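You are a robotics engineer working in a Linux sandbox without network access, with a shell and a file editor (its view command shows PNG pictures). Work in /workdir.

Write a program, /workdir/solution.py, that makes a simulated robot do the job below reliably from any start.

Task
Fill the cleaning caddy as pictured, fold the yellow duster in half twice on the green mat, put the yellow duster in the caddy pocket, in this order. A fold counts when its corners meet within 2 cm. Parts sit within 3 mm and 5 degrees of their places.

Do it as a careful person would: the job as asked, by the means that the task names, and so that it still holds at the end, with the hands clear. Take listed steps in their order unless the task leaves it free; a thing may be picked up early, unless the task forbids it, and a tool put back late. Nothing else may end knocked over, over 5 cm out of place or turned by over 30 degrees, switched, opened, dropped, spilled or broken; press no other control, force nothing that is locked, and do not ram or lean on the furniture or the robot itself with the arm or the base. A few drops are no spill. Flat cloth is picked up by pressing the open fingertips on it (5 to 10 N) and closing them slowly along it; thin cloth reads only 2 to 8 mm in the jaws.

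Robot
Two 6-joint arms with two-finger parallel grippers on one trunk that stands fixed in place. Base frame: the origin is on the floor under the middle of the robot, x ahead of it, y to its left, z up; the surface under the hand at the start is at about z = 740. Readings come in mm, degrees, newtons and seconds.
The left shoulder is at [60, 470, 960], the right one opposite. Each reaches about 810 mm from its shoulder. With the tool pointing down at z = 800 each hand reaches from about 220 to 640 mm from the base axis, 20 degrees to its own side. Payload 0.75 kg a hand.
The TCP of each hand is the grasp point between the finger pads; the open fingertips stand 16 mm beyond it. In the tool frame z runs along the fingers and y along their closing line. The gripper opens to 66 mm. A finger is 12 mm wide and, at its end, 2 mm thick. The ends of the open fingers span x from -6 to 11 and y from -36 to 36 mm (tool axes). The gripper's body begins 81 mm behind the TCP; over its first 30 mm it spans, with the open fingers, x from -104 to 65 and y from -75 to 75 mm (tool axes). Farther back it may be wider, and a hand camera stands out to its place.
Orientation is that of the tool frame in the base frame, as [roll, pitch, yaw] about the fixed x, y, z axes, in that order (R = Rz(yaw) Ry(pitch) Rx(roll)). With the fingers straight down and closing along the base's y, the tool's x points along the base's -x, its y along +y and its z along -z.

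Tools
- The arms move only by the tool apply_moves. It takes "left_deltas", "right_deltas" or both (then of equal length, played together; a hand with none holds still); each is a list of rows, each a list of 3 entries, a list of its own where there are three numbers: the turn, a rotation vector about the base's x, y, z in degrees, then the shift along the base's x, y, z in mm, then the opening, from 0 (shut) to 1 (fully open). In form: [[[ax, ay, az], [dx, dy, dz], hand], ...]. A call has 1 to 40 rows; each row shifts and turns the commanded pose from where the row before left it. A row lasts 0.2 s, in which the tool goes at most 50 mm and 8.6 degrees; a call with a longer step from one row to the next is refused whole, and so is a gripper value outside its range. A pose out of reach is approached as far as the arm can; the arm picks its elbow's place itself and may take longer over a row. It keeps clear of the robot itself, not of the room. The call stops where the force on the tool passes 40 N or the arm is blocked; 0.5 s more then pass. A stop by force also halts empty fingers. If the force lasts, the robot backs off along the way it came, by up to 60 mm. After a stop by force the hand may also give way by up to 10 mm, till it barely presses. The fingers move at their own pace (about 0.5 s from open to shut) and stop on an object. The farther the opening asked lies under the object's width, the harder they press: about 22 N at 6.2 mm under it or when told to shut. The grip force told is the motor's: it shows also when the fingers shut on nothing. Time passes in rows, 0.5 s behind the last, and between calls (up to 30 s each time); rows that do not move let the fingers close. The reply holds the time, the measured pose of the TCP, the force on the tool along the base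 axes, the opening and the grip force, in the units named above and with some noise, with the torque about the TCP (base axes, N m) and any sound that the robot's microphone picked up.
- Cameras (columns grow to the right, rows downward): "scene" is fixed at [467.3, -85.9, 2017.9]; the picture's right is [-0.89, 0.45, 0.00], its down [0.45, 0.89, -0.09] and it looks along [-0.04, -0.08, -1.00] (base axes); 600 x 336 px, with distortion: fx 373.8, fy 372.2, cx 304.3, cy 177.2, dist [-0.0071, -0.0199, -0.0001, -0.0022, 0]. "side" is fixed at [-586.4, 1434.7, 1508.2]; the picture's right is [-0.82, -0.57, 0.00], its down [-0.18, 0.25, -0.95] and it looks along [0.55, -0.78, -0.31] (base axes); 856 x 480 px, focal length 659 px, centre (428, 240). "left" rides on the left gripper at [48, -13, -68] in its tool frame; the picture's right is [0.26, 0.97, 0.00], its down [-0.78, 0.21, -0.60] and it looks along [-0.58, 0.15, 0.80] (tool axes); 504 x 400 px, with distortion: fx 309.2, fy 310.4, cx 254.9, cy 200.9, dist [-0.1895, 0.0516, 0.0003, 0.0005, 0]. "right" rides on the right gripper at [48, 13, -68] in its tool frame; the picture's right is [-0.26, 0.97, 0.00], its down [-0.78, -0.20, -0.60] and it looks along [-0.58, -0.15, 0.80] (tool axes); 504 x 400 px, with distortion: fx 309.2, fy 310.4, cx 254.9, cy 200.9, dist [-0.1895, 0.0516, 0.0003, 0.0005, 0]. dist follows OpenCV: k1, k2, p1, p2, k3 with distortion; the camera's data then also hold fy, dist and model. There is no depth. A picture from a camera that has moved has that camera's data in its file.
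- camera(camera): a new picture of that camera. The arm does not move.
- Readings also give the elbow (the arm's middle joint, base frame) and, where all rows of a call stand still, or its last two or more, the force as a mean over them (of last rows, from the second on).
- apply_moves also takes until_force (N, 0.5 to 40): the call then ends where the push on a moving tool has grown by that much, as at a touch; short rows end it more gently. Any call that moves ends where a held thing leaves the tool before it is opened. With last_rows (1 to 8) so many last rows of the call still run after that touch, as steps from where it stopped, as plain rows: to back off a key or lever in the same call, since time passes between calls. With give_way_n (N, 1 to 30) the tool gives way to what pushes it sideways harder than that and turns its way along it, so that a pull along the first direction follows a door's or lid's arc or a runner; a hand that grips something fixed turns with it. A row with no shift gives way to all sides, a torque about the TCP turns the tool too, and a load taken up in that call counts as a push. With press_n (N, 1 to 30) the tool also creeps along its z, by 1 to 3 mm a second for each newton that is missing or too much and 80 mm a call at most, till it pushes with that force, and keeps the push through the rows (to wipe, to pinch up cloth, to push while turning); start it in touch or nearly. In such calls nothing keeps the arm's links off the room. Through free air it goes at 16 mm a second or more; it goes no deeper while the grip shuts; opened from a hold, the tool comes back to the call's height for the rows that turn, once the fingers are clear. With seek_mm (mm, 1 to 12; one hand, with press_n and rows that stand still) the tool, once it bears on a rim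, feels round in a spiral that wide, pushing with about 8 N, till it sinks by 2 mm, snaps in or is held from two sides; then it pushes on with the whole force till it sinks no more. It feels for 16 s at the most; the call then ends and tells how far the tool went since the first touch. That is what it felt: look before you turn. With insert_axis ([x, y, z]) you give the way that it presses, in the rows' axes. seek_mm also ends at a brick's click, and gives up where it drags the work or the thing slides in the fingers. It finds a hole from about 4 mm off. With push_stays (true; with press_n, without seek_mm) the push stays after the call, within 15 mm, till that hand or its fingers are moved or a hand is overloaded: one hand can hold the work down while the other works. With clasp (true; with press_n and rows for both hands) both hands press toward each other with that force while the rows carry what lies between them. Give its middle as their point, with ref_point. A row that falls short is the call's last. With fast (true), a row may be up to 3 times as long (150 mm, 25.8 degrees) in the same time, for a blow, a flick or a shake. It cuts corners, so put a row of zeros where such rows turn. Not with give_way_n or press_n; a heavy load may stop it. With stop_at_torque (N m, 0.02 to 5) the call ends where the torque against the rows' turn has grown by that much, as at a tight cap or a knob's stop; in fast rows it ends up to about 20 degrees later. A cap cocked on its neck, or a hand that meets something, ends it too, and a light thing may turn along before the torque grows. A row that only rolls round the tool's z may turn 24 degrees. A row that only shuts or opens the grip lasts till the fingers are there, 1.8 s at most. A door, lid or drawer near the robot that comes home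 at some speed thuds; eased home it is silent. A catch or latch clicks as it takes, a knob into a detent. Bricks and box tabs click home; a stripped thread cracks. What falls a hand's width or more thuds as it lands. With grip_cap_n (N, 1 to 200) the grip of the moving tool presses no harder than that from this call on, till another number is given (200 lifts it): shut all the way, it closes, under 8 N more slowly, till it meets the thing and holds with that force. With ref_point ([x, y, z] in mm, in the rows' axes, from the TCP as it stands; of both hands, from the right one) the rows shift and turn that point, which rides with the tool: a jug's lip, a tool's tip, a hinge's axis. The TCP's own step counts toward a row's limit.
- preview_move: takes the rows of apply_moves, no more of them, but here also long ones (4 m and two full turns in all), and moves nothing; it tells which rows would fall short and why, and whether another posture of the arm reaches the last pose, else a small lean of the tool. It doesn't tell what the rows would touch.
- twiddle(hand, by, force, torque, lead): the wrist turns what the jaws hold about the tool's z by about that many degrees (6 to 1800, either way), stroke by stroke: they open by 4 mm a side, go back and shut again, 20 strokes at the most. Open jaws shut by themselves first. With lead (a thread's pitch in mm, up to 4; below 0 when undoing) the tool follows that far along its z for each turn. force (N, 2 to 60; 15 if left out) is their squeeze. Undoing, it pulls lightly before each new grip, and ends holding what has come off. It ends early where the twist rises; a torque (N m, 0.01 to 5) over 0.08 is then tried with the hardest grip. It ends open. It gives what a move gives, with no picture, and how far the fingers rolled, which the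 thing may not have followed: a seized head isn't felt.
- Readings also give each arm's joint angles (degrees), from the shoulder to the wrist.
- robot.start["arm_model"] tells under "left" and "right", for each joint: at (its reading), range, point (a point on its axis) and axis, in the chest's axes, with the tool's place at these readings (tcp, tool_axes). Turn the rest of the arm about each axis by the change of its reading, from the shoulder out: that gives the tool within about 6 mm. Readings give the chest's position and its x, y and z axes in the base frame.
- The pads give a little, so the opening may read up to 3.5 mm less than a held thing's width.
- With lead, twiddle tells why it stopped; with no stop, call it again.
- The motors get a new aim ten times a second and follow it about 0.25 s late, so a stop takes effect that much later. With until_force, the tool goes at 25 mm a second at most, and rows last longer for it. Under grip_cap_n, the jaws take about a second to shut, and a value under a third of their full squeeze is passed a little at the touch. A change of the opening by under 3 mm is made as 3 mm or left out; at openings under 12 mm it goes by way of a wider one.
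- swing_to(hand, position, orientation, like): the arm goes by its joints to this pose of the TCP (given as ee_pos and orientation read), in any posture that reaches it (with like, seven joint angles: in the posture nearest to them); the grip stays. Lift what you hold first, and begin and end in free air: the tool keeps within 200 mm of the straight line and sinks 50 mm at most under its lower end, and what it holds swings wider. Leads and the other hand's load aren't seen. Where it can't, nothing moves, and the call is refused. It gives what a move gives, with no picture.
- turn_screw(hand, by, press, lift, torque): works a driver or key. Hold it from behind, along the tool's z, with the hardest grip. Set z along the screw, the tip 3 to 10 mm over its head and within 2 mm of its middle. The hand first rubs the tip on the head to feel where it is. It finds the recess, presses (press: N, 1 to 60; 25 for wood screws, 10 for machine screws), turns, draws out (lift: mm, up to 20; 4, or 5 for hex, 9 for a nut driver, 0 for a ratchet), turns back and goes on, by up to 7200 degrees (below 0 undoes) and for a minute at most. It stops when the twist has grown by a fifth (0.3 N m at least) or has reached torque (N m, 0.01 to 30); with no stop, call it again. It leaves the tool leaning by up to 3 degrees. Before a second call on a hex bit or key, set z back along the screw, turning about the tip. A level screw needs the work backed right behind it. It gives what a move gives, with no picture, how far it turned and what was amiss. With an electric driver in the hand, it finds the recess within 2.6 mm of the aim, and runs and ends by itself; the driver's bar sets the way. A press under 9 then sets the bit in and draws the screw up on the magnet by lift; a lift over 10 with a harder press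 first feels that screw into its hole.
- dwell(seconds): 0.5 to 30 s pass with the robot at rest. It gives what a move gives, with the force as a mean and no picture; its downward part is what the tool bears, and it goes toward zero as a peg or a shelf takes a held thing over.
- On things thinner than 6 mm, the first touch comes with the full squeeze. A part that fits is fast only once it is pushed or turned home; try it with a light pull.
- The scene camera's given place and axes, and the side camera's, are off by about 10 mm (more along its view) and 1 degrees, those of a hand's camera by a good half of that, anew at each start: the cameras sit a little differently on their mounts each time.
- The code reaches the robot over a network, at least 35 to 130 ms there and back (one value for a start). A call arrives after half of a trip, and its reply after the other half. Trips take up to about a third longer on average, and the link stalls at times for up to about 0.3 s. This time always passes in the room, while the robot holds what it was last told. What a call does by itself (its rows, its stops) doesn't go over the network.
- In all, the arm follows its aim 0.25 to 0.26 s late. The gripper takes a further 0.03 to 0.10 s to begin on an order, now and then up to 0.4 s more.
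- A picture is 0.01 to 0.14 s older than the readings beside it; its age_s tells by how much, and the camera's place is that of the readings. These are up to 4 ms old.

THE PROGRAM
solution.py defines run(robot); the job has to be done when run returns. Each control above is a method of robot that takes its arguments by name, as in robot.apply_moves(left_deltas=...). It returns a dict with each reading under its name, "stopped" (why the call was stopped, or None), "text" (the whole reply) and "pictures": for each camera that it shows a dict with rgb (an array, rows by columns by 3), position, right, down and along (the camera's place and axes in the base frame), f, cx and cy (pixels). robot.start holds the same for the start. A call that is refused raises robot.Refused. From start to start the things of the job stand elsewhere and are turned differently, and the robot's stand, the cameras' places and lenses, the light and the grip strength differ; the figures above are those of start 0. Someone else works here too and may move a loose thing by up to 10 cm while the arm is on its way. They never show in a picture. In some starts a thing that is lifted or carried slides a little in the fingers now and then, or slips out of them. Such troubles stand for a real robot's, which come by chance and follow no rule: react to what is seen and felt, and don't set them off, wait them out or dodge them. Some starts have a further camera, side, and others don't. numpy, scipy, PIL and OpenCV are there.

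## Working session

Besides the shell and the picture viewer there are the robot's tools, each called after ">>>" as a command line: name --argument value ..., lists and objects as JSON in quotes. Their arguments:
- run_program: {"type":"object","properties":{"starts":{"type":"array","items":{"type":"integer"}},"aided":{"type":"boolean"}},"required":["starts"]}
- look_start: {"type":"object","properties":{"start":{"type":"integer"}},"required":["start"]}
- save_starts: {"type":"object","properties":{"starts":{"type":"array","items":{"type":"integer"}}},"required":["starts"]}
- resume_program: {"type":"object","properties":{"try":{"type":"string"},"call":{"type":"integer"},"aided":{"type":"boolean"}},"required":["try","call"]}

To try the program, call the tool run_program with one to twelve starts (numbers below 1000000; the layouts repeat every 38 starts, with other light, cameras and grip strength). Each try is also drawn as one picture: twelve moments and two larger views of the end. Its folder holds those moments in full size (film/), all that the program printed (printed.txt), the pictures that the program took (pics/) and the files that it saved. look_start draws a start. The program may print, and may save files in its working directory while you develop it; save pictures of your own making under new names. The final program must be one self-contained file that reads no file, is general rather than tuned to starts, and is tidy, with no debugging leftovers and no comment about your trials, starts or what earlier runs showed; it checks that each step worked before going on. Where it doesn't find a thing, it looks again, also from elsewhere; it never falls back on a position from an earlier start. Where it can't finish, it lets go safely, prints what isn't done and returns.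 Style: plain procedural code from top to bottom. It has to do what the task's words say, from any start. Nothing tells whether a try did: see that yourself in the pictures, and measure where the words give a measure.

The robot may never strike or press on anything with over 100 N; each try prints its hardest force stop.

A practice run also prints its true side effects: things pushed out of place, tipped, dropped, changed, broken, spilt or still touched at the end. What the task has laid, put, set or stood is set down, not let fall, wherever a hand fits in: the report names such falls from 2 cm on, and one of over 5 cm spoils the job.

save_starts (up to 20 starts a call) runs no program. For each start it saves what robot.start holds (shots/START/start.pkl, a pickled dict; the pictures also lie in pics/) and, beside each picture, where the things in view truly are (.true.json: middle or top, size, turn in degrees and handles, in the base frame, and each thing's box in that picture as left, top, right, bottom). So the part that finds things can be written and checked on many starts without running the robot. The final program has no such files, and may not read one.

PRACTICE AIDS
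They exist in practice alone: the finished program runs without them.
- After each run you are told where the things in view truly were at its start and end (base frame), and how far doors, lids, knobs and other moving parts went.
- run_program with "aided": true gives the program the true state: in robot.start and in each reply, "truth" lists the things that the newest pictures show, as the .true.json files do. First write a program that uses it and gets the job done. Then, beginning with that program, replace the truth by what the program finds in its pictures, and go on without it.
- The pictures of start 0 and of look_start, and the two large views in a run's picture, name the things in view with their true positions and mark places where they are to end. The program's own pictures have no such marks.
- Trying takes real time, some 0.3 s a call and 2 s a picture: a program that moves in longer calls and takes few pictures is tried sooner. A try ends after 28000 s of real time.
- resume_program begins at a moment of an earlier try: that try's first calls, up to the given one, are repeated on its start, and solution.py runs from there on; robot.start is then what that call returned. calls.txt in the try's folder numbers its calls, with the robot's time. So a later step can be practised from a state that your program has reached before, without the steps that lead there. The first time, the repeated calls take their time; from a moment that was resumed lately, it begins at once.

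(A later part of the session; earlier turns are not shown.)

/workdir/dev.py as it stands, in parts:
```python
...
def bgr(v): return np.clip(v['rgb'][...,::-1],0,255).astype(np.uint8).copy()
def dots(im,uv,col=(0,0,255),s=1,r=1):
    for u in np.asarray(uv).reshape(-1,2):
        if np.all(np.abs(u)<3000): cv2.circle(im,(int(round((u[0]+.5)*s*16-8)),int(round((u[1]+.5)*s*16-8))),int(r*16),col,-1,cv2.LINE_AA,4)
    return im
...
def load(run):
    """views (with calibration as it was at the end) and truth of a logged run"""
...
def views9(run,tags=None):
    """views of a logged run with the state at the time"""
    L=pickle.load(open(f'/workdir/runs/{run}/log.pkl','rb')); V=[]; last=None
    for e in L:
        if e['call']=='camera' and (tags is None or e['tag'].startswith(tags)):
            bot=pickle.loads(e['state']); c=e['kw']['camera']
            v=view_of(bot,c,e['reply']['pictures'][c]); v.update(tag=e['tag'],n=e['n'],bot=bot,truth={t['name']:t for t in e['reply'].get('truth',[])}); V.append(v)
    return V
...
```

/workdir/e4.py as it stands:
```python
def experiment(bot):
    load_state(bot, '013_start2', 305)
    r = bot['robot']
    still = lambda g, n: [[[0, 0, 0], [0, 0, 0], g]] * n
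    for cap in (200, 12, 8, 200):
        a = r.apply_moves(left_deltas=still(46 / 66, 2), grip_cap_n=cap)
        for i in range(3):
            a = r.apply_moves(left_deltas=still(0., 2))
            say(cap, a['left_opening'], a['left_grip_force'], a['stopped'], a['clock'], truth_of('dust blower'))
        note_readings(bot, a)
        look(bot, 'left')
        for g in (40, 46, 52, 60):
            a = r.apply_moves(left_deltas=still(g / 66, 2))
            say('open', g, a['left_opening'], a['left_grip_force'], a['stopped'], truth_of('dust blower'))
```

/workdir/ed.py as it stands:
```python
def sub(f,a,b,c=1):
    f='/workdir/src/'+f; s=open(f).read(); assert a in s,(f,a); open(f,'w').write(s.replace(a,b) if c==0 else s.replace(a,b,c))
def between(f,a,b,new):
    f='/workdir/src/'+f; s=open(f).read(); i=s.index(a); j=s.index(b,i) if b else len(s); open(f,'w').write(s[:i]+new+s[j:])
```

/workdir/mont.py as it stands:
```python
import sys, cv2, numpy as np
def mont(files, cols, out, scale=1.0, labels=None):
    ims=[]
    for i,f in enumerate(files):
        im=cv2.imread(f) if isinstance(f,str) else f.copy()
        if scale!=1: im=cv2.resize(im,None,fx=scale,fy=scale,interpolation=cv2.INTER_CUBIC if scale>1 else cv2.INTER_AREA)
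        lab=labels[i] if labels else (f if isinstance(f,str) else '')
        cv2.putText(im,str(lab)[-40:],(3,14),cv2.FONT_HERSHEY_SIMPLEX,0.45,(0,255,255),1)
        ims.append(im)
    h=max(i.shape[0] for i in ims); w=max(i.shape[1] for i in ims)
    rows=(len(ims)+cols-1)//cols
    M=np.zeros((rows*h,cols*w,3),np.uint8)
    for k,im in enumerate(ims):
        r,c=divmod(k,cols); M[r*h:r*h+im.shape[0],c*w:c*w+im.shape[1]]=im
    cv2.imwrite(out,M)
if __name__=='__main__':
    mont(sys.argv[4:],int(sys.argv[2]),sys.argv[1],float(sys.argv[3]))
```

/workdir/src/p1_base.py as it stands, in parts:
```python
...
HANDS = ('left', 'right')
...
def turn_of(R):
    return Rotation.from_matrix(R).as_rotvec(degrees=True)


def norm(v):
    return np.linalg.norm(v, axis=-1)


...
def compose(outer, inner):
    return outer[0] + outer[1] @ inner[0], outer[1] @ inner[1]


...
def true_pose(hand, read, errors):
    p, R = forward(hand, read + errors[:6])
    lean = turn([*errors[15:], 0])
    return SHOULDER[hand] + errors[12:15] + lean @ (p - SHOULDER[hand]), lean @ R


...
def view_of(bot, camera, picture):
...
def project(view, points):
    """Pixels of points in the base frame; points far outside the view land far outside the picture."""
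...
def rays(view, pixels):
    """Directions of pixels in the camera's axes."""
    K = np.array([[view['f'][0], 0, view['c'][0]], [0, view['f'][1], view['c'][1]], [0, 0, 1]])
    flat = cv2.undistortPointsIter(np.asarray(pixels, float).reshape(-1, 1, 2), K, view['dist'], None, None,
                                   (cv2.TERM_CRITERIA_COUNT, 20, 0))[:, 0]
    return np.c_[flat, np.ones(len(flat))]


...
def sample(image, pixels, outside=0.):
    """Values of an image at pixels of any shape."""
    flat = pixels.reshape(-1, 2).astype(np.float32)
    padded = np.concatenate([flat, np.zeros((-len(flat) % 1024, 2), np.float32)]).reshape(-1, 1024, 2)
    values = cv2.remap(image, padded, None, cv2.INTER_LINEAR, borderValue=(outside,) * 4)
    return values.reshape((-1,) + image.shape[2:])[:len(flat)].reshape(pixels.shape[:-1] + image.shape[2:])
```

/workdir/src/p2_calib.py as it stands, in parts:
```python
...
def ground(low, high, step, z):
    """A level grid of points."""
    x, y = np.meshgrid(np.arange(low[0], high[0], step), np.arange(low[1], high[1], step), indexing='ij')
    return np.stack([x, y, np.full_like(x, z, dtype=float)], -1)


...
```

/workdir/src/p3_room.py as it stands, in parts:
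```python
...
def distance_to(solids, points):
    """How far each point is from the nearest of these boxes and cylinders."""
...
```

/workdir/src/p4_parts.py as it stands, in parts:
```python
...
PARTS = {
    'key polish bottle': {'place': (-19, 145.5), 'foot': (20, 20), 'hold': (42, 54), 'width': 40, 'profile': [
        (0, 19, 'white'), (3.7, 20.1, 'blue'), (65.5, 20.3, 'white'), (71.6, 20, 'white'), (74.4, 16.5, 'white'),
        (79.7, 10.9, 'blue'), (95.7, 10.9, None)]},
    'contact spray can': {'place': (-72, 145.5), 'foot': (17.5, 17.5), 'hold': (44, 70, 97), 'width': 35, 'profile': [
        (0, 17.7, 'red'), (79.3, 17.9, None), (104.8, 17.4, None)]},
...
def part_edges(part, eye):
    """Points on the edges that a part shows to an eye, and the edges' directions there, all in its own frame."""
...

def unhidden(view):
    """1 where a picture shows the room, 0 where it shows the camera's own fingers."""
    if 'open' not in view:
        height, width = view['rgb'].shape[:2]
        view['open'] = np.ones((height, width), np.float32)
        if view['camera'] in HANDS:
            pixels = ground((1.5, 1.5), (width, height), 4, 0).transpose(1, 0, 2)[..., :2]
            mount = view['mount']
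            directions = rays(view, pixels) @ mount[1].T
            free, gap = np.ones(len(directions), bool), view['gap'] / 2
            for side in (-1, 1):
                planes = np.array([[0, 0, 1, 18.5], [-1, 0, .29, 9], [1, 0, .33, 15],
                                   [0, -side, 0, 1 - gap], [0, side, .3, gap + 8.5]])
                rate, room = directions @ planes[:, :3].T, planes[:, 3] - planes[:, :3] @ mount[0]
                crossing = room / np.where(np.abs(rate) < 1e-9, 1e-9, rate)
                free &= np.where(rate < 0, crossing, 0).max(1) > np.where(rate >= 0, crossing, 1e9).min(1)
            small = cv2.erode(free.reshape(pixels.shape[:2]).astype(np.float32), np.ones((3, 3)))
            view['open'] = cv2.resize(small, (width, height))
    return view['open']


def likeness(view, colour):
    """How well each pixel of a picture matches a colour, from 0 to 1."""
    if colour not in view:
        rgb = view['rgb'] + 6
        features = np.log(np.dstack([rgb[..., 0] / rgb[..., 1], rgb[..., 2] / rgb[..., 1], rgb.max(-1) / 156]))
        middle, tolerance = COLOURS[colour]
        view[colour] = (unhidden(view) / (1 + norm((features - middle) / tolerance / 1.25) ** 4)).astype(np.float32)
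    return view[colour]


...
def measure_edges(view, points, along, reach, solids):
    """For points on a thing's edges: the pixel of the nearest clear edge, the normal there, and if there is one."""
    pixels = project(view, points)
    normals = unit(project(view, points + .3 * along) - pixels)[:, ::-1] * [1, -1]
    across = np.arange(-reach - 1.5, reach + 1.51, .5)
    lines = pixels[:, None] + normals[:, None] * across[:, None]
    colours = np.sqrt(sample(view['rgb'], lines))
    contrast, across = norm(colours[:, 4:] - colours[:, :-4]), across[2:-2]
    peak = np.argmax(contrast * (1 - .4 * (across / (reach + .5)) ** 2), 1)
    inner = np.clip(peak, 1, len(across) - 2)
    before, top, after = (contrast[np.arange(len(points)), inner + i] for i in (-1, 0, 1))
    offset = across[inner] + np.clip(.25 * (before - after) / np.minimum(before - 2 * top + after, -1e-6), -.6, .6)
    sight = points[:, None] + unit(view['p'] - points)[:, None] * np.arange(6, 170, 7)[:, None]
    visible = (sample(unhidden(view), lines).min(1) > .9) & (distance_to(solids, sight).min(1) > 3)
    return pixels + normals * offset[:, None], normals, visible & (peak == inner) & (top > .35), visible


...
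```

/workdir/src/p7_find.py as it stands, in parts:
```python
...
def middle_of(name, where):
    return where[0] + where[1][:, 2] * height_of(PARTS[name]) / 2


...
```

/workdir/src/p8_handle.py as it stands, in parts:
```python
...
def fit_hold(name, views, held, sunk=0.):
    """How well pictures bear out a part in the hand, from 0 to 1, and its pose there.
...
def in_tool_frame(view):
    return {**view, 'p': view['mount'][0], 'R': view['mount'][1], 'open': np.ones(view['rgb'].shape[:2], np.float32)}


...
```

View /workdir/v/a.png

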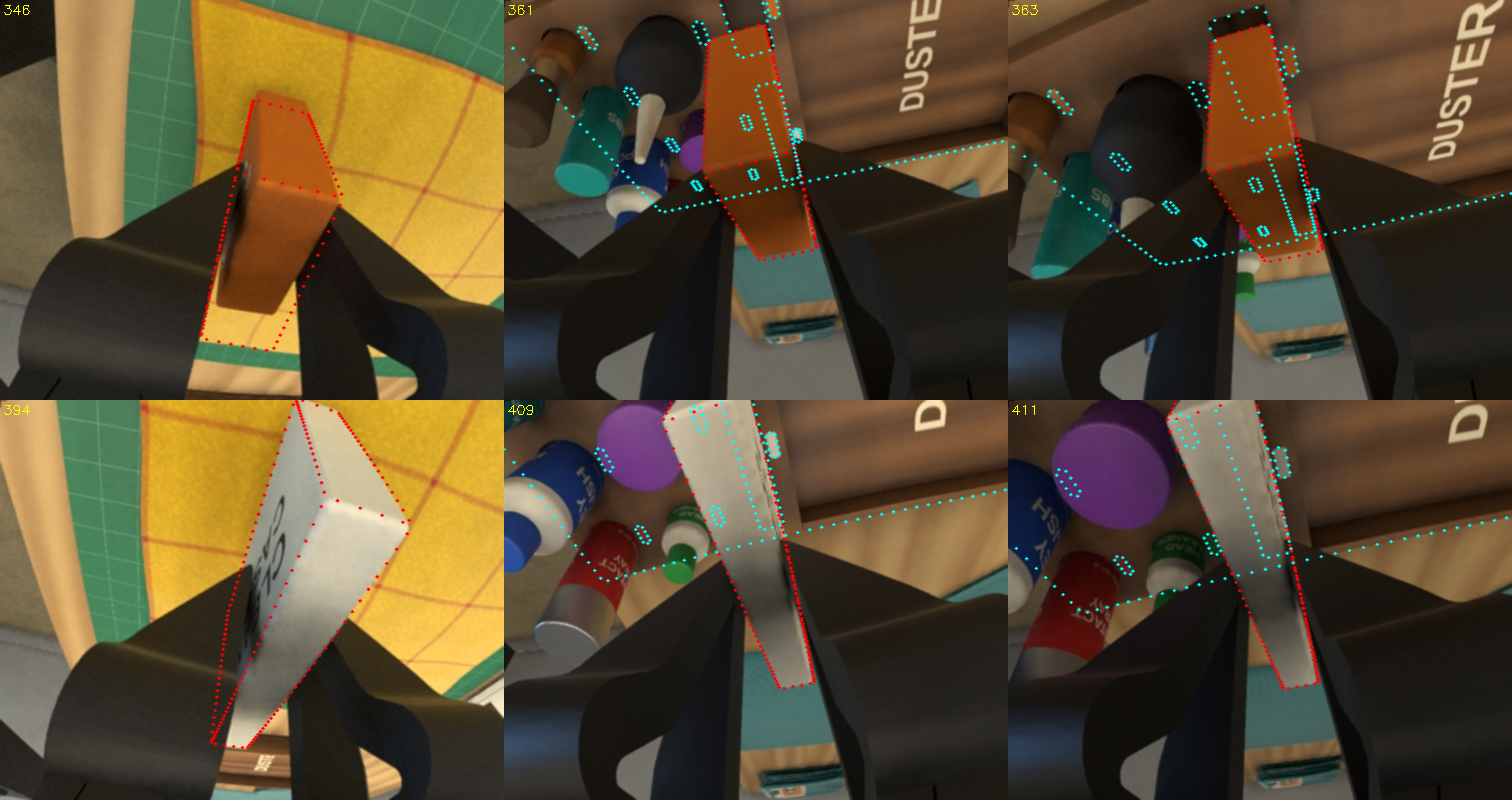

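```bash
cd /workdir && grep -n -B6 -A3 "TROUBLE the dust\|TROUBLE the contact" runs/015_start31/say.txt | cut -c1-180 | head -50; grep -n "MOVED" runs/015_start*/say.txt | cut -c1-200 | head -30; grep -n -B8 -A12 "left the tool" runs/015_start33/say.txt | cut -c1-180 | head -24; cat t_plan.py
```

```text
37-[107 257s]    seated? [3.7 0.4 1.6] tilt 2.3
38-[109 263s]    END key polish bottle ([370.0, -493.0, 794.0], 0, 'caddy', [512.0, -458.0, 753.0])
39-[110 263s]    check key polish bottle n 101 share 0.88
40-[110 263s]    seated? [ 2.1 -0.7 -1.1] tilt 0.3
41-[110 263s] == contact spray can
42-[113 279s]    pin contact spray can [792.7 217.5 739.8] n 146 share 0.85 score 0.62 TRUTH [ 4.8 -0.2] tilt 0
43:[113 279s] TROUBLE the contact spray can has to be taken in another way
44-[118 293s]    pin contact spray can [791.7 217.5 740.3] n 147 share 0.90 score 0.63 TRUTH [ 3.4 -0.1] tilt 0
45-[120 300s]    first [ 0.2  0.1 -1.1]
46-[120 300s]    grip left contact spray can tilt 60 [-8.7  0.  99.1] off [ 0.2  0.1 -1.1]
--
151-[305 752s]    grip left dust blower tilt 31 [ 2.2  0.  43.2] off [1.5 0.1 0.8]
152-[310 764s]    held dust blower gap 27.0 [-2.1 -0.  -1.2] [-0.7 -8.3  0.5] share 0.62
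153-[312 767s]    held dust blower gap 27.0 [-0.5 -0.   0.7] [-0.2 -2.1  0.4] share 0.60
154-[313 774s]    set [346.1 -66.3 744. ] off [-5.6 -4.9  2.2] [-3.9  2.4  9.6]
155-[318 794s]    pin dust blower [341.8 -68.3 743.9] n 67 share 0.40 score 0.43 TRUTH [-0.2  1.2] tilt 5
156-[318 794s]    pin dust blower [340.4 -70.2 744. ] n 66 share 0.44 score 0.38 TRUTH [-1.8 -0.5] tilt 5
157:[318 794s] TROUBLE the dust blower is not where it was
158-[324 802s]    pin dust blower [343.8 -68.6 744.2] n 150 share 0.69 score 0.52 TRUTH [-0.4 -0.3] tilt 5
159-[326 807s]    pin dust blower [345.1 -68.7 745. ] n 68 share 1.00 score 0.52 TRUTH [-0.4 -0.5] tilt 5
160-[328 811s]    first [-0.7  0.5  1.7]
runs/015_start33/say.txt:341:[604 1413s] !! MOVED screen wipes pack [473.0, -460.0, 791.0] [476.0, -453.0, 791.0] 89 during apply_moves insert cleaning cassette box
runs/015_start33/say.txt:344:[606 1419s] !! MOVED screen wipes pack [476.0, -453.0, 791.0] [477.0, -448.0, 791.0] 86 during apply_moves insert cleaning cassette box
runs/015_start33/say.txt:346:[608 1427s] !! MOVED screen wipes pack [477.0, -446.0, 791.0] [515.0, -468.0, 767.0] 94 during apply_moves insert cleaning cassette box
87-[198 467s]    seated? [ 0.3  0.3 -0.9] tilt 0.7
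88-[200 471s]    END swab tube ([378.0, -471.0, 788.0], 0, 'caddy', [515.0, -527.0, 753.0])
89-[201 471s]    check swab tube n 78 share 0.85
90-[201 471s]    seated? [ 1.   0.6 -1.3] tilt 0.5
91-[201 471s] == fader grease pot
92-[204 502s]    pin fader grease pot [749.1 324.3 739.9] n 100 share 0.95 score 0.67 TRUTH [1.9 0.6] tilt 0
93-[206 505s]    first [ 2.   2.  -0.9]
94-[206 505s]    grip left fader grease pot tilt 41 [ 1.9  0.  43.6] off [ 2.   2.  -0.9]
95:[211 513s] TROUBLE stopped in row 4 (left hand): the held thing left the tool; the commanded pose is now the measured one
96-[218 524s]    pin fader grease pot [751.4 350.9 762.4] n 203 share 0.85 score 0.70 TRUTH [-0.1  0.7] tilt 90
97-[220 554s]    pin fader grease pot [751.4 350.9 760.9] n 100 share 0.88 score 0.49 TRUTH [-0.1  0.4] tilt 90
98-[222 557s]    first [ 0.1 -0.7 -0.7]
99-[222 557s]    grip left fader grease pot tilt 41 [ 1.6  0.  39.9] off [ 0.1 -0.7 -0.7]
100-[228 574s]    held fader grease pot gap 41.0 [-0.5  0.8 -0.9] [-0.7 -1.5  0.8] share 0.85
101-[230 575s]    held fader grease pot gap 41.0 [ 0.  0. -0.] [-0.1  0.   0.1] share 0.84
102-[231 578s]    set [362.1  12.1 742. ] off [ 1.  -1.1  1.9] [-4.6  8.6  6.7]
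103-[236 600s]    pin fader grease pot [361.9  10.4 741.8] n 98 share 0.92 score 0.51 TRUTH [-0.1  0.4] tilt 0
104-[238 603s]    first [-0.4 -0.1 -2.8]
105-[238 603s]    grip right fader grease pot tilt 0 [ 2.5  0.  42. ] off [-0.4 -0.1 -2.8]
106-[243 613s]    held fader grease pot gap 41.7 [0.7 0.  0.5] [-0.   0.1  0. ] share 0.86
107-[243 613s]    caddy [-0.1  0.7 -0.1] n 125 share 0.96
--
576-[956 2257s]    pin cleaning cassette box [ 454.3 -542.   765.9] n 301 share 0.31 score 0.50 TRUTH [-1.1 -4.7] tilt 17
577-[960 2274s]    pin cleaning cassette box [ 457.8 -530.4  765.9] n 260 share 0.51 score 0.55 TRUTH [1.8 7.4] tilt 17
from dev import *
import time
ORDER=list(PARTS)
def world(s):
    v,T=shot(s); bot=fakebot(); bot['mat']=np.r_[T['green mat']['top'][:2],0]; k=T['cleaning caddy']
    bot['caddy']=(np.array(k['centre'])+[0,0,13],rot_z(k['yaw']))
    bot['parts']={n:(at_height(T[n]['centre'],T[n]['foot_top_z'][0]),rot_z(T[n]['yaw']*('size' in PARTS[n]))) for n in ORDER}
    align_scene_camera(bot,v); bot['leaflet']=fit_leaflet([v],behind_mat(bot['mat'])); find_ground(bot,v)
    return bot,T
def tl(t): return 'x' if t is None else '%d'%round(np.degrees(np.arccos(-t[1][2,2])))
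if __name__=='__main__':
  for s in map(int,sys.argv[1:]):
    bot,T=world(s); o='%2d'%s; t=time.time()
    for n in ORDER:
        st=seat(bot['caddy'],n); d=plan_carry(bot,'right',n,bot['parts'][n],[(0,st)]); c=plan_carry(bot,'left',n,bot['parts'][n],meeting_places(bot,n))
        o+=' |%s'%n.split()[1][:3]+(' R%s'%tl(d[2]) if d[0]<c[0]+1 else ' x' if c[1] is None else ' %s%s %.0f'%(tl(c[2]),'TMC'[int(c[3][0][2]-740)//2],c[0]))
        bot['parts'][n]=st
    print(o,'%.0fs'%(time.time()-t),flush=True)
```

```bash
cd /workdir && python3 - <<'E'
from dev import *
ims=[]
for run,ns in (('015_start2',(339,354,384,402)),):
    for v in views9(run):
        if v['n'] in ns:
            name=v['tag'][5:]; c=project(v,middle_of(name,v['bot']['parts'][name])).astype(int)
            im=np.pad(bgr(v),((150,150),(150,150),(0,0)))[c[1]+30:c[1]+270,c[0]+30:c[0]+270]
            ims.append(cv2.resize(im,None,fx=2.5,fy=2.5,interpolation=cv2.INTER_CUBIC))
mont(ims,2,'v/a.png',1,None)
E
```

```text
(no output)
```

View /workdir/v/a.png

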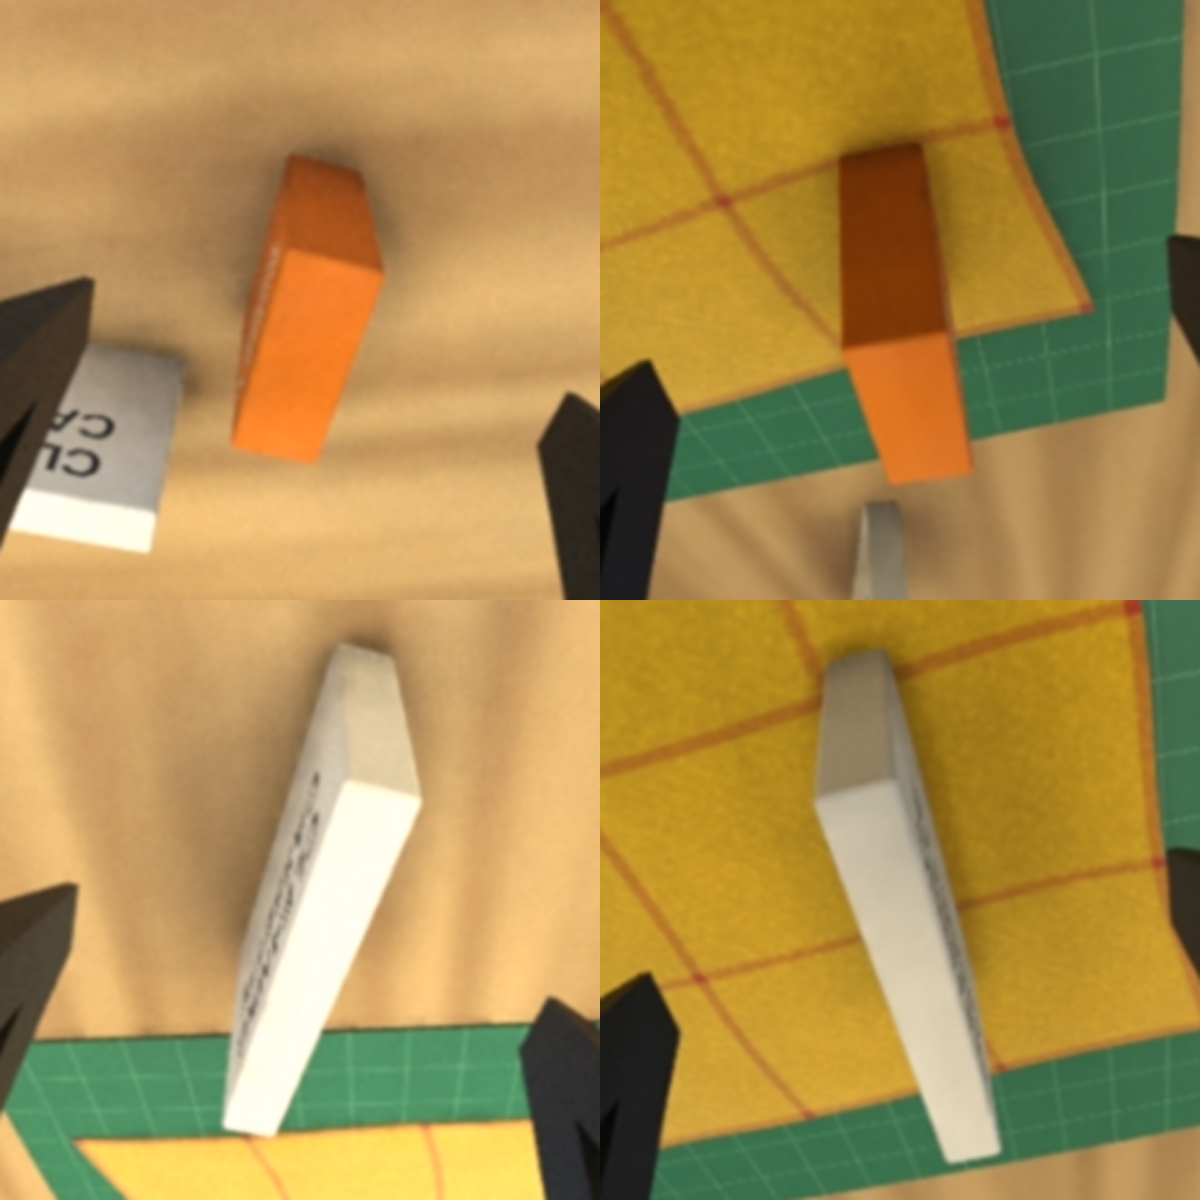

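```bash
cd /workdir && cat t_hold.py | head -40; cat > mkhold.py <<'E'
"""dataset of in-hand views: chains of (prior at grasp, views, truth)"""
from dev import *
import os
out=[]
for run in sorted(os.listdir('runs')):
    if not run[:3] in sys.argv[1:] or not os.path.exists(f'runs/{run}/log.pkl'): continue
    L=pickle.load(open(f'runs/{run}/log.pkl','rb')); cur={h:None for h in HANDS}
    for e in L:
        if 'state' not in e: continue
        b=pickle.loads(e['state'])
        for h in HANDS:
            if not b[h]['holds']: cur[h]=None; continue
            if cur[h] is None:
                cur[h]=dict(run=run,n=e['n'],hand=h,name=b[h]['holds'],prior=b[h]['held'],views=[]); out.append(cur[h])
            if e['call']=='camera' and e['kw']['camera']==h:
                v=view_of(b,h,e['reply']['pictures'][h]); v['rgb']=v['rgb'].astype(np.float16)
                T={t['name']:t for t in e['reply'].get('truth',[])}
                v.update(n=e['n'],truth=T.get(b[h]['holds']),tool=true_pose(h,v['read'],b[h]['errors']),mat=b['mat'],caddy=b['caddy'],tcaddy=T.get('cleaning caddy'))
                cur[h]['views'].append(v)
pickle.dump(out,open('v/hold.pkl','wb')); print(len(out),sum(len(c['views']) for c in out))
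E
python3 mkhold.py 013 015; ls -la v/hold.pkl; df -h /workdir | tail -1; free -g | head -2
```

```text
from dev import *
import re,os,time
if not os.path.exists('v/holds.pkl'):
    H=[]
    for s in (2,21,31,33):
        run=f'012_start{s}'; G={}
        for l in open(f'runs/{run}/say.txt'):
            m=re.search(r'grip (\w+) (.*) tilt (\d+) \[([^\]]*)\]',l)
            if m: G[m[1],m[2]]=(int(m[3]),np.array(m[4].split(),float))
        for v in views9(run,('insert','set')):
            name=v['tag'].split(' ',1)[1]; hand=v['camera']
            if name in v['bot']['parts'] or name not in v['truth'] or (hand,name) not in G: continue
            t,p=G[hand,name]; v['held']=centred(name,invert((p,tool_frame(0,round(t/2)*2 if t>5 else 0)))); v['name']=name; v['run']=run; v['rgb']=v['rgb'].astype(np.float16); H.append(v)
    pickle.dump(H,open('v/holds.pkl','wb'))
H=pickle.load(open('v/holds.pkl','rb')); G={}
for v in H: v['rgb']=v['rgb'].astype(np.float32); G.setdefault((v['run'],v['name'],v['camera']),[]).append(v)
t0=time.time()
for k,vs in G.items():
    out=[]
    for v in vs:
        h,sh=fit_hold(k[1],[v],v['held']); tp=pose(v['bot'],k[2]); w=compose(tp,h)
        out.append(np.r_[h[0]-v['held'][0],np.degrees(np.arccos(w[1][2,2]))-v['truth'][k[1]]['tilt'],sh])
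    out=np.array(out); m=np.median(out,0)
    print(k[0][9:],k[1].split()[-2],k[2][0],len(vs),'foot',np.round(m[:3],1),'dev',np.round(np.sort(norm(out[:,:2]-m[:2]))[-2:],1),'tilterr %.1f'%np.abs(out[:,3]).max(),'share %.2f %.2f'%(out[:,4].min(),m[4]))
print((time.time()-t0)/len(H))
109 447
-rw-r--r-- 1 agent agent 541339368 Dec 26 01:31 v/hold.pkl
/dev/vda        252G  4.9G   77G   6% /
               total        used        free      shared  buff/cache   available
Mem:               3           0           2           0           1           3
```

```bash
cd /workdir; for d in runs/013* runs/014* runs/015*; do echo $d $(stat -c '%w' $d | cut -c12-19) $(stat -c '%y' $d/film.png | cut -c12-19) $(stat -c '%w' $d/say.txt | cut -c12-19) $(stat -c '%y' $d/say.txt | cut -c12-19); done; stat -c '%y' solution.py e4.py
```

```text
runs/013_start2 23:33:54 00:00:00 23:36:42 00:00:32
runs/013_start21 23:33:54 00:00:00 23:36:28 23:56:11
runs/013_start31 23:33:55 00:00:00 23:36:34 00:00:10
runs/014_start2 00:03:57 00:00:00 00:18:37 00:19:39
runs/015_start2 00:22:17 00:00:00 00:25:04 00:52:39
runs/015_start21 00:22:18 00:00:00 00:25:17 00:44:06
runs/015_start31 00:22:18 00:00:00 00:25:11 01:03:56
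runs/015_start33 00:22:16 00:00:00 00:24:51 01:26:33
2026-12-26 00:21:19.463980103 +0000
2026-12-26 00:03:13.648468214 +0000
```

```bash
cd /workdir && python3 - <<'E'
from ed import *
between('p4_parts.py','def unhidden(view):','def likeness(',"""def finger_depth(view):
    \"\"\"For each pixel of a picture, the depth at which it meets the camera's own fingers; large where it doesn't.\"\"\"
    if 'depth' not in view:
        height, width = view['rgb'].shape[:2]
        pixels = ground((1.5, 1.5), (width, height), 4, 0).transpose(1, 0, 2)[..., :2]
        depth = np.full(pixels.shape[:2], 1e4)
        for side in (-1, 1) if view['camera'] in HANDS else ():
            (eye, axes), half = view['mount'], view['gap'] / 2
            planes = np.array([[0, 0, 1, 18.5], [-1, 0, .29, 9], [1, 0, .33, 15],
                               [0, -side, 0, 1 - half], [0, side, .3, half + 8.5]])
            rate, room = rays(view, pixels) @ axes.T @ planes[:, :3].T, planes[:, 3] - planes[:, :3] @ eye
            crossing = room / np.where(np.abs(rate) < 1e-9, 1e-9, rate)
            enters, leaves = np.where(rate < 0, crossing, 0).max(1), np.where(rate >= 0, crossing, 1e9).min(1)
            depth = np.minimum(depth, np.where(enters < leaves, enters, 1e4).reshape(depth.shape))
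        view['depth'] = cv2.resize(cv2.erode(np.float32(depth), np.ones((3, 3))), (width, height), interpolation=0)
    return view['depth']


def unhidden(view):
    \"\"\"1 where a picture shows the room, 0 where it shows the camera's own fingers.\"\"\"
    if 'open' not in view:
        view['open'] = np.float32(finger_depth(view) > 1e3)
    return view['open']


""")
sub('p4_parts.py',"""    visible = (sample(unhidden(view), lines).min(1) > .9) & (distance_to(solids, sight).min(1) > 3)
""","""    in_front = sample(finger_depth(view), lines[:, ::4]).min(1) > (points - view['p']) @ view['R'][:, 2]
    visible = in_front & (distance_to(solids, sight).min(1) > 3)
""")
sub('p8_handle.py',", 'open': np.ones(view['rgb'].shape[:2], np.float32)}","}")
E
cat > t_hold.py <<'E'
from dev import *
import time
H=pickle.load(open('v/hold.pkl','rb'))
def tilt(R): return np.degrees(np.arccos(min(1,abs(R[2,2]))))
def evaluate(keys,fit,verbose=True):
    E=[]; t0=time.time()
    for c in H:
        if not any(k in c['name'] for k in keys): continue
        held=c['prior']; o=''
        for v in c['views'][:9]:
            v={**v,'rgb':v['rgb'].astype(np.float32)}; T=v['truth']
            if T is None or T['foot_top_z'][0]<762 and c['hand']=='right': continue
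            share,new=fit(c['name'],[v],held)
            d=new[0]-held[0]; sw=turn_of(new[1]@held[1].T)[1]
            if share>.45: held=new
            w=compose(v['tool'],held); te=tilt(w[1])-T['tilt']; ze=middle_of(c['name'],w)[2]-T['centre'][2]
            pw=compose(v['tool'],c['prior'])
            o+=' | %.2f d%.1f s%.0f te%.0f z%.0f'%(share,norm(d),sw,te,ze); E.append((share,abs(te),abs(ze)))
        if verbose and o: print(c['run'][2:3],c['run'][9:],c['n'],c['name'].split()[1][:4],c['hand'][0],o)
    E=np.array(E); print(len(E),'share',np.percentile(E[:,0],[5,50]),'tilt',np.percentile(E[:,1],[50,90,100]),'z',np.percentile(E[:,2],[50,90,100]),'%.2fs'%((time.time()-t0)/len(E)))
if __name__=='__main__': evaluate(sys.argv[1:],fit_hold)
E
python3 t_hold.py wipes cassette blower | cut -c1-260
```

```text
5 2 307 blow l  | 0.93 d1.4 s-0 te0 z1 | 0.89 d0.4 s-0 te1 z1
5 2 322 blow r  | 0.82 d1.8 s2 te0 z1 | 0.78 d0.6 s-2 te-0 z2
5 2 344 wipe l  | 0.67 d11.2 s-5 te5 z-9 | 0.81 d0.6 s-1 te-8 z-9
5 2 359 wipe r  | 0.81 d7.0 s-0 te1 z2 | 0.92 d0.6 s0 te0 z1 | 0.83 d1.1 s-0 te-0 z0 | 0.79 d0.6 s0 te-0 z0
5 2 392 cass l  | 0.70 d0.8 s-0 te-1 z-0 | 0.67 d5.7 s1 te1 z-7
5 2 407 cass r  | 0.96 d3.2 s-2 te2 z10 | 0.92 d1.0 s1 te2 z9 | 0.97 d0.3 s-0 te1 z9 | 0.97 d0.3 s0 te1 z10 | 0.94 d2.4 s-1 te1 z9 | 0.95 d0.7 s1 te0 z9 | 0.96 d2.7 s-2 te1 z8 | 0.97 d1.2 s1 te-0 z7 | 0.96 d3.2 s-3 te1 z5
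5 21 272 blow l  | 0.64 d13.0 s12 te11 z9 | 0.79 d1.7 s-6 te5 z9
5 21 287 blow r  | 0.88 d1.3 s-0 te-0 z1 | 0.83 d0.3 s-0 te0 z1
5 31 308 blow l  | 0.77 d6.4 s9 te8 z4 | 0.81 d0.6 s1 te10 z3
5 31 331 blow r  | 0.94 d1.1 s-0 te-1 z2 | 0.90 d0.1 s0 te0 z2 | 0.92 d0.1 s0 te0 z2 | 0.90 d0.1 s-0 te-0 z2
5 31 360 wipe l  | 0.83 d4.7 s-2 te2 z4 | 0.87 d0.8 s-0 te-5 z5
5 31 375 wipe r  | 0.88 d1.5 s-0 te-0 z-0 | 0.87 d0.4 s0 te-0 z-1 | 0.92 d0.3 s0 te-0 z-1 | 0.91 d0.5 s0 te-0 z-0 | 0.82 d0.6 s1 te1 z1 | 0.86 d0.7 s-1 te0 z1
5 31 416 cass l  | 0.99 d1.7 s-1 te-1 z-1 | 0.91 d2.0 s2 te0 z-2
5 31 431 cass r  | 1.00 d0.9 s-0 te1 z1 | 1.00 d0.3 s-0 te0 z2 | 1.00 d0.4 s-0 te1 z2 | 1.00 d0.2 s0 te0 z2 | 0.96 d0.5 s-0 te1 z2 | 1.00 d0.4 s0 te0 z2 | 1.00 d0.1 s-0 te0 z2 | 1.00 d0.3 s0 te0 z2 | 1.00 d1.1 s-1 te-0 z2
5 31 505 cass r  | 0.99 d1.3 s0 te1 z2 | 1.00 d0.5 s-0 te1 z2 | 0.96 d0.7 s-0 te0 z2 | 1.00 d0.2 s0 te1 z2 | 0.99 d1.4 s0 te1 z1 | 1.00 d0.5 s0 te1 z1 | 1.00 d0.3 s0 te1 z1 | 1.00 d0.3 s0 te0 z1 | 1.00 d0.3 s-0 te-0 z1
5 31 580 cass r  | 0.99 d1.9 s1 te0 z2 | 1.00 d0.6 s-0 te-1 z3 | 0.99 d1.5 s-0 te1 z2 | 1.00 d0.4 s0 te-0 z2 | 1.00 d0.9 s-1 te-1 z1 | 1.00 d0.3 s0 te-1 z2 | 0.99 d2.1 s-2 te0 z1 | 1.00 d0.7 s-0 te1 z2 | 0.96 d2.5 s-3 te1 z2
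5 31 651 cass r  | 0.99 d1.4 s1 te1 z2 | 0.96 d0.4 s-0 te-1 z2 | 1.00 d0.3 s-0 te-1 z2 | 1.00 d0.3 s-0 te-1 z2 | 1.00 d0.8 s-0 te0 z1 | 1.00 d0.3 s0 te1 z2
5 33 299 blow r  | 0.79 d1.4 s-2 te1 z1 | 0.77 d0.5 s1 te-1 z2
5 33 321 wipe l  | 0.81 d3.0 s5 te4 z1 | 0.79 d0.1 s0 te4 z1
5 33 336 wipe r  | 0.84 d6.7 s-2 te2 z8 | 0.88 d0.8 s-0 te-2 z8 | 0.72 d7.1 s10 te-1 z5 | 0.86 d7.1 s-2 te-3 z-0 | 0.86 d0.5 s0 te-2 z0 | 0.90 d0.2 s-0 te-3 z-1 | 0.89 d2.2 s-0 te-3 z-2 | 0.87 d0.3 s-0 te-3 z-2 | 0.88 d1.2 s1 te-3 z-1
5 33 422 wipe r  | 0.78 d6.4 s-3 te1 z6 | 0.86 d5.8 s1 te1 z10 | 0.71 d7.4 s9 te-4 z5 | 0.88 d4.0 s-1 te-5 z0 | 0.71 d13.2 s12 te-5 z5 | 0.90 d2.7 s2 te-6 z7 | 0.88 d1.3 s-1 te-7 z8 | 0.88 d1.7 s-2 te-9 z9 | 0.87 d0.5 s0 te-9 z7
5 33 487 cass l  | 0.89 d6.8 s-3 te4 z1 | 0.97 d0.9 s1 te-2 z-1
5 33 505 cass r  | 0.81 d4.3 s3 te3 z2 | 0.80 d1.8 s1 te-3 z4 | 0.78 d6.0 s5 te-1 z3 | 0.79 d2.1 s-0 te-1 z5 | 0.76 d4.4 s4 te-1 z5 | 0.74 d1.7 s-2 te1 z7 | 0.61 d16.2 s18 te0 z-5 | 0.64 d0.5 s1 te-8 z-5 | 0.64 d4.8 s-3 te-2 z-1
5 33 591 cass r  | 0.78 d4.6 s2 te3 z2 | 0.81 d3.1 s-1 te0 z4 | 0.83 d1.2 s1 te0 z4 | 0.73 d5.2 s6 te0 z1 | 0.66 d22.5 s19 te-20 z-2 | 0.63 d0.8 s-1 te2 z-2 | 0.75 d14.1 s-11 te-1 z7 | 0.75 d4.9 s-2 te3 z5 | 0.71 d5.8 s-1 te-1 z9
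5 33 661 cass r  | 0.84 d1.5 s-1 te0 z3 | 0.85 d2.7 s2 te-3 z4 | 0.92 d7.6 s4 te-1 z4 | 0.94 d1.1 s-1 te-1 z6 | 0.66 d11.3 s9 te-2 z8 | 0.77 d1.1 s-0 te0 z3
5 33 726 cass r  | 0.78 d10.2 s-10 te-7 z5 | 0.79 d1.0 s-1 te-6 z4 | 0.91 d2.0 s3 te-6 z5 | 0.83 d11.2 s10 te-1 z6 | 0.93 d0.6 s0 te-1 z8 | 0.88 d4.3 s4 te-0 z8 | 0.96 d1.3 s1 te0 z8 | 0.74 d9.4 s10 te-2 z7 | 0.91 d0.8 s-2 te-1 z8
5 33 799 cass r  | 0.75 d5.2 s3 te3 z1 | 0.82 d4.6 s-3 te-1 z5 | 0.72 d2.4 s4 te2 z5 | 0.73 d2.9 s3 te-1 z2 | 0.76 d1.3 s-0 te3 z8 | 0.72 d2.1 s1 te1 z7 | 0.74 d4.4 s4 te1 z8 | 0.77 d2.0 s-1 te3 z9 | 0.70 d3.5 s3 te6 z10
5 33 884 cass l  | 0.90 d3.1 s-1 te3 z-1 | 0.90 d2.9 s0 te-0 z-0
5 33 899 cass r  | 0.73 d4.2 s-3 te3 z5 | 0.77 d2.3 s2 te0 z4 | 0.73 d6.1 s6 te3 z6 | 0.67 d2.6 s2 te2 z5 | 0.78 d3.9 s-1 te3 z9 | 0.68 d1.9 s2 te1 z4 | 0.77 d2.9 s-0 te5 z8 | 0.71 d6.6 s-0 te6 z13 | 0.76 d5.6 s9 te7 z11
151 share [0.67 0.87] tilt [ 0.86  5.58 19.66] z [ 2.4   8.73 12.86] 0.21s
```

```bash
cd /workdir && cat > t_hv.py <<'E'
from dev import *
H=pickle.load(open('v/hold.pkl','rb'))
ims=[];lab=[]
for a in sys.argv[1:]:
    s,n=a.split(':'); c=[c for c in H if c['run']=='015_start'+s and c['n']==int(n)][0]
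    v=c['views'][0]; v={**v,'rgb':v['rgb'].astype(np.float32)}
    share,new=fit_hold(c['name'],[v],c['prior']); w=in_tool_frame(v); im=cv2.resize(bgr(v),None,fx=1.5,fy=1.5,interpolation=cv2.INTER_CUBIC)
    for (p,R),col in ((c['prior'],(255,255,0)),(new,(0,0,255))):
        pts,al=part_edges(PARTS[c['name']],(w['p']-p)@R)
        if 'soft' in PARTS[c['name']]: pts=pts*[1,(v['gap']+1.5)/44,1]
        dots(im,project(w,p+pts@R.T),col,1.5,1.3)
    ims.append(im);lab.append(a)
    print(a,share,new[0]-c['prior'][0],turn_of(new[1]@c['prior'][1].T),v['mount'][0],v['truth']['centre'],v['truth']['tilt'],middle_of(c['name'],compose(v['tool'],c['prior'])))
mont(ims,2,'v/a.png',1,lab)
E
python3 t_hv.py 33:336 2:359 21:272 33:505
```

```text
33:336 0.8443463895481955 [ 0.19  0.6  -6.63] [ 2.94 -2.14  0.27] [ 45.44  16.87 -72.42] [487.0, -461.0, 865.0] 1 [ 479.59 -466.34  866.22]
2:359 0.8106209327595719 [-0.07 -0.17  7.02] [ 0.71 -0.21  0.13] [ 49.14  11.55 -69.29] [428.0, -362.0, 862.0] 0 [ 422.01 -360.51  870.58]
21:272 0.6403256966624304 [  4.22  -1.89 -12.15] [ 1.35 11.99 -0.83] [ 48.69 -15.98 -70.29] [305.0, -41.0, 829.0] 1 [307.48 -40.77 829.45]
33:505 0.8115304929686358 [ 2.82  0.42 -3.16] [1.46 2.82 0.01] [ 45.44  16.87 -72.42] [459.0, -554.0, 855.0] 1 [ 450.45 -560.19  855.28]
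```

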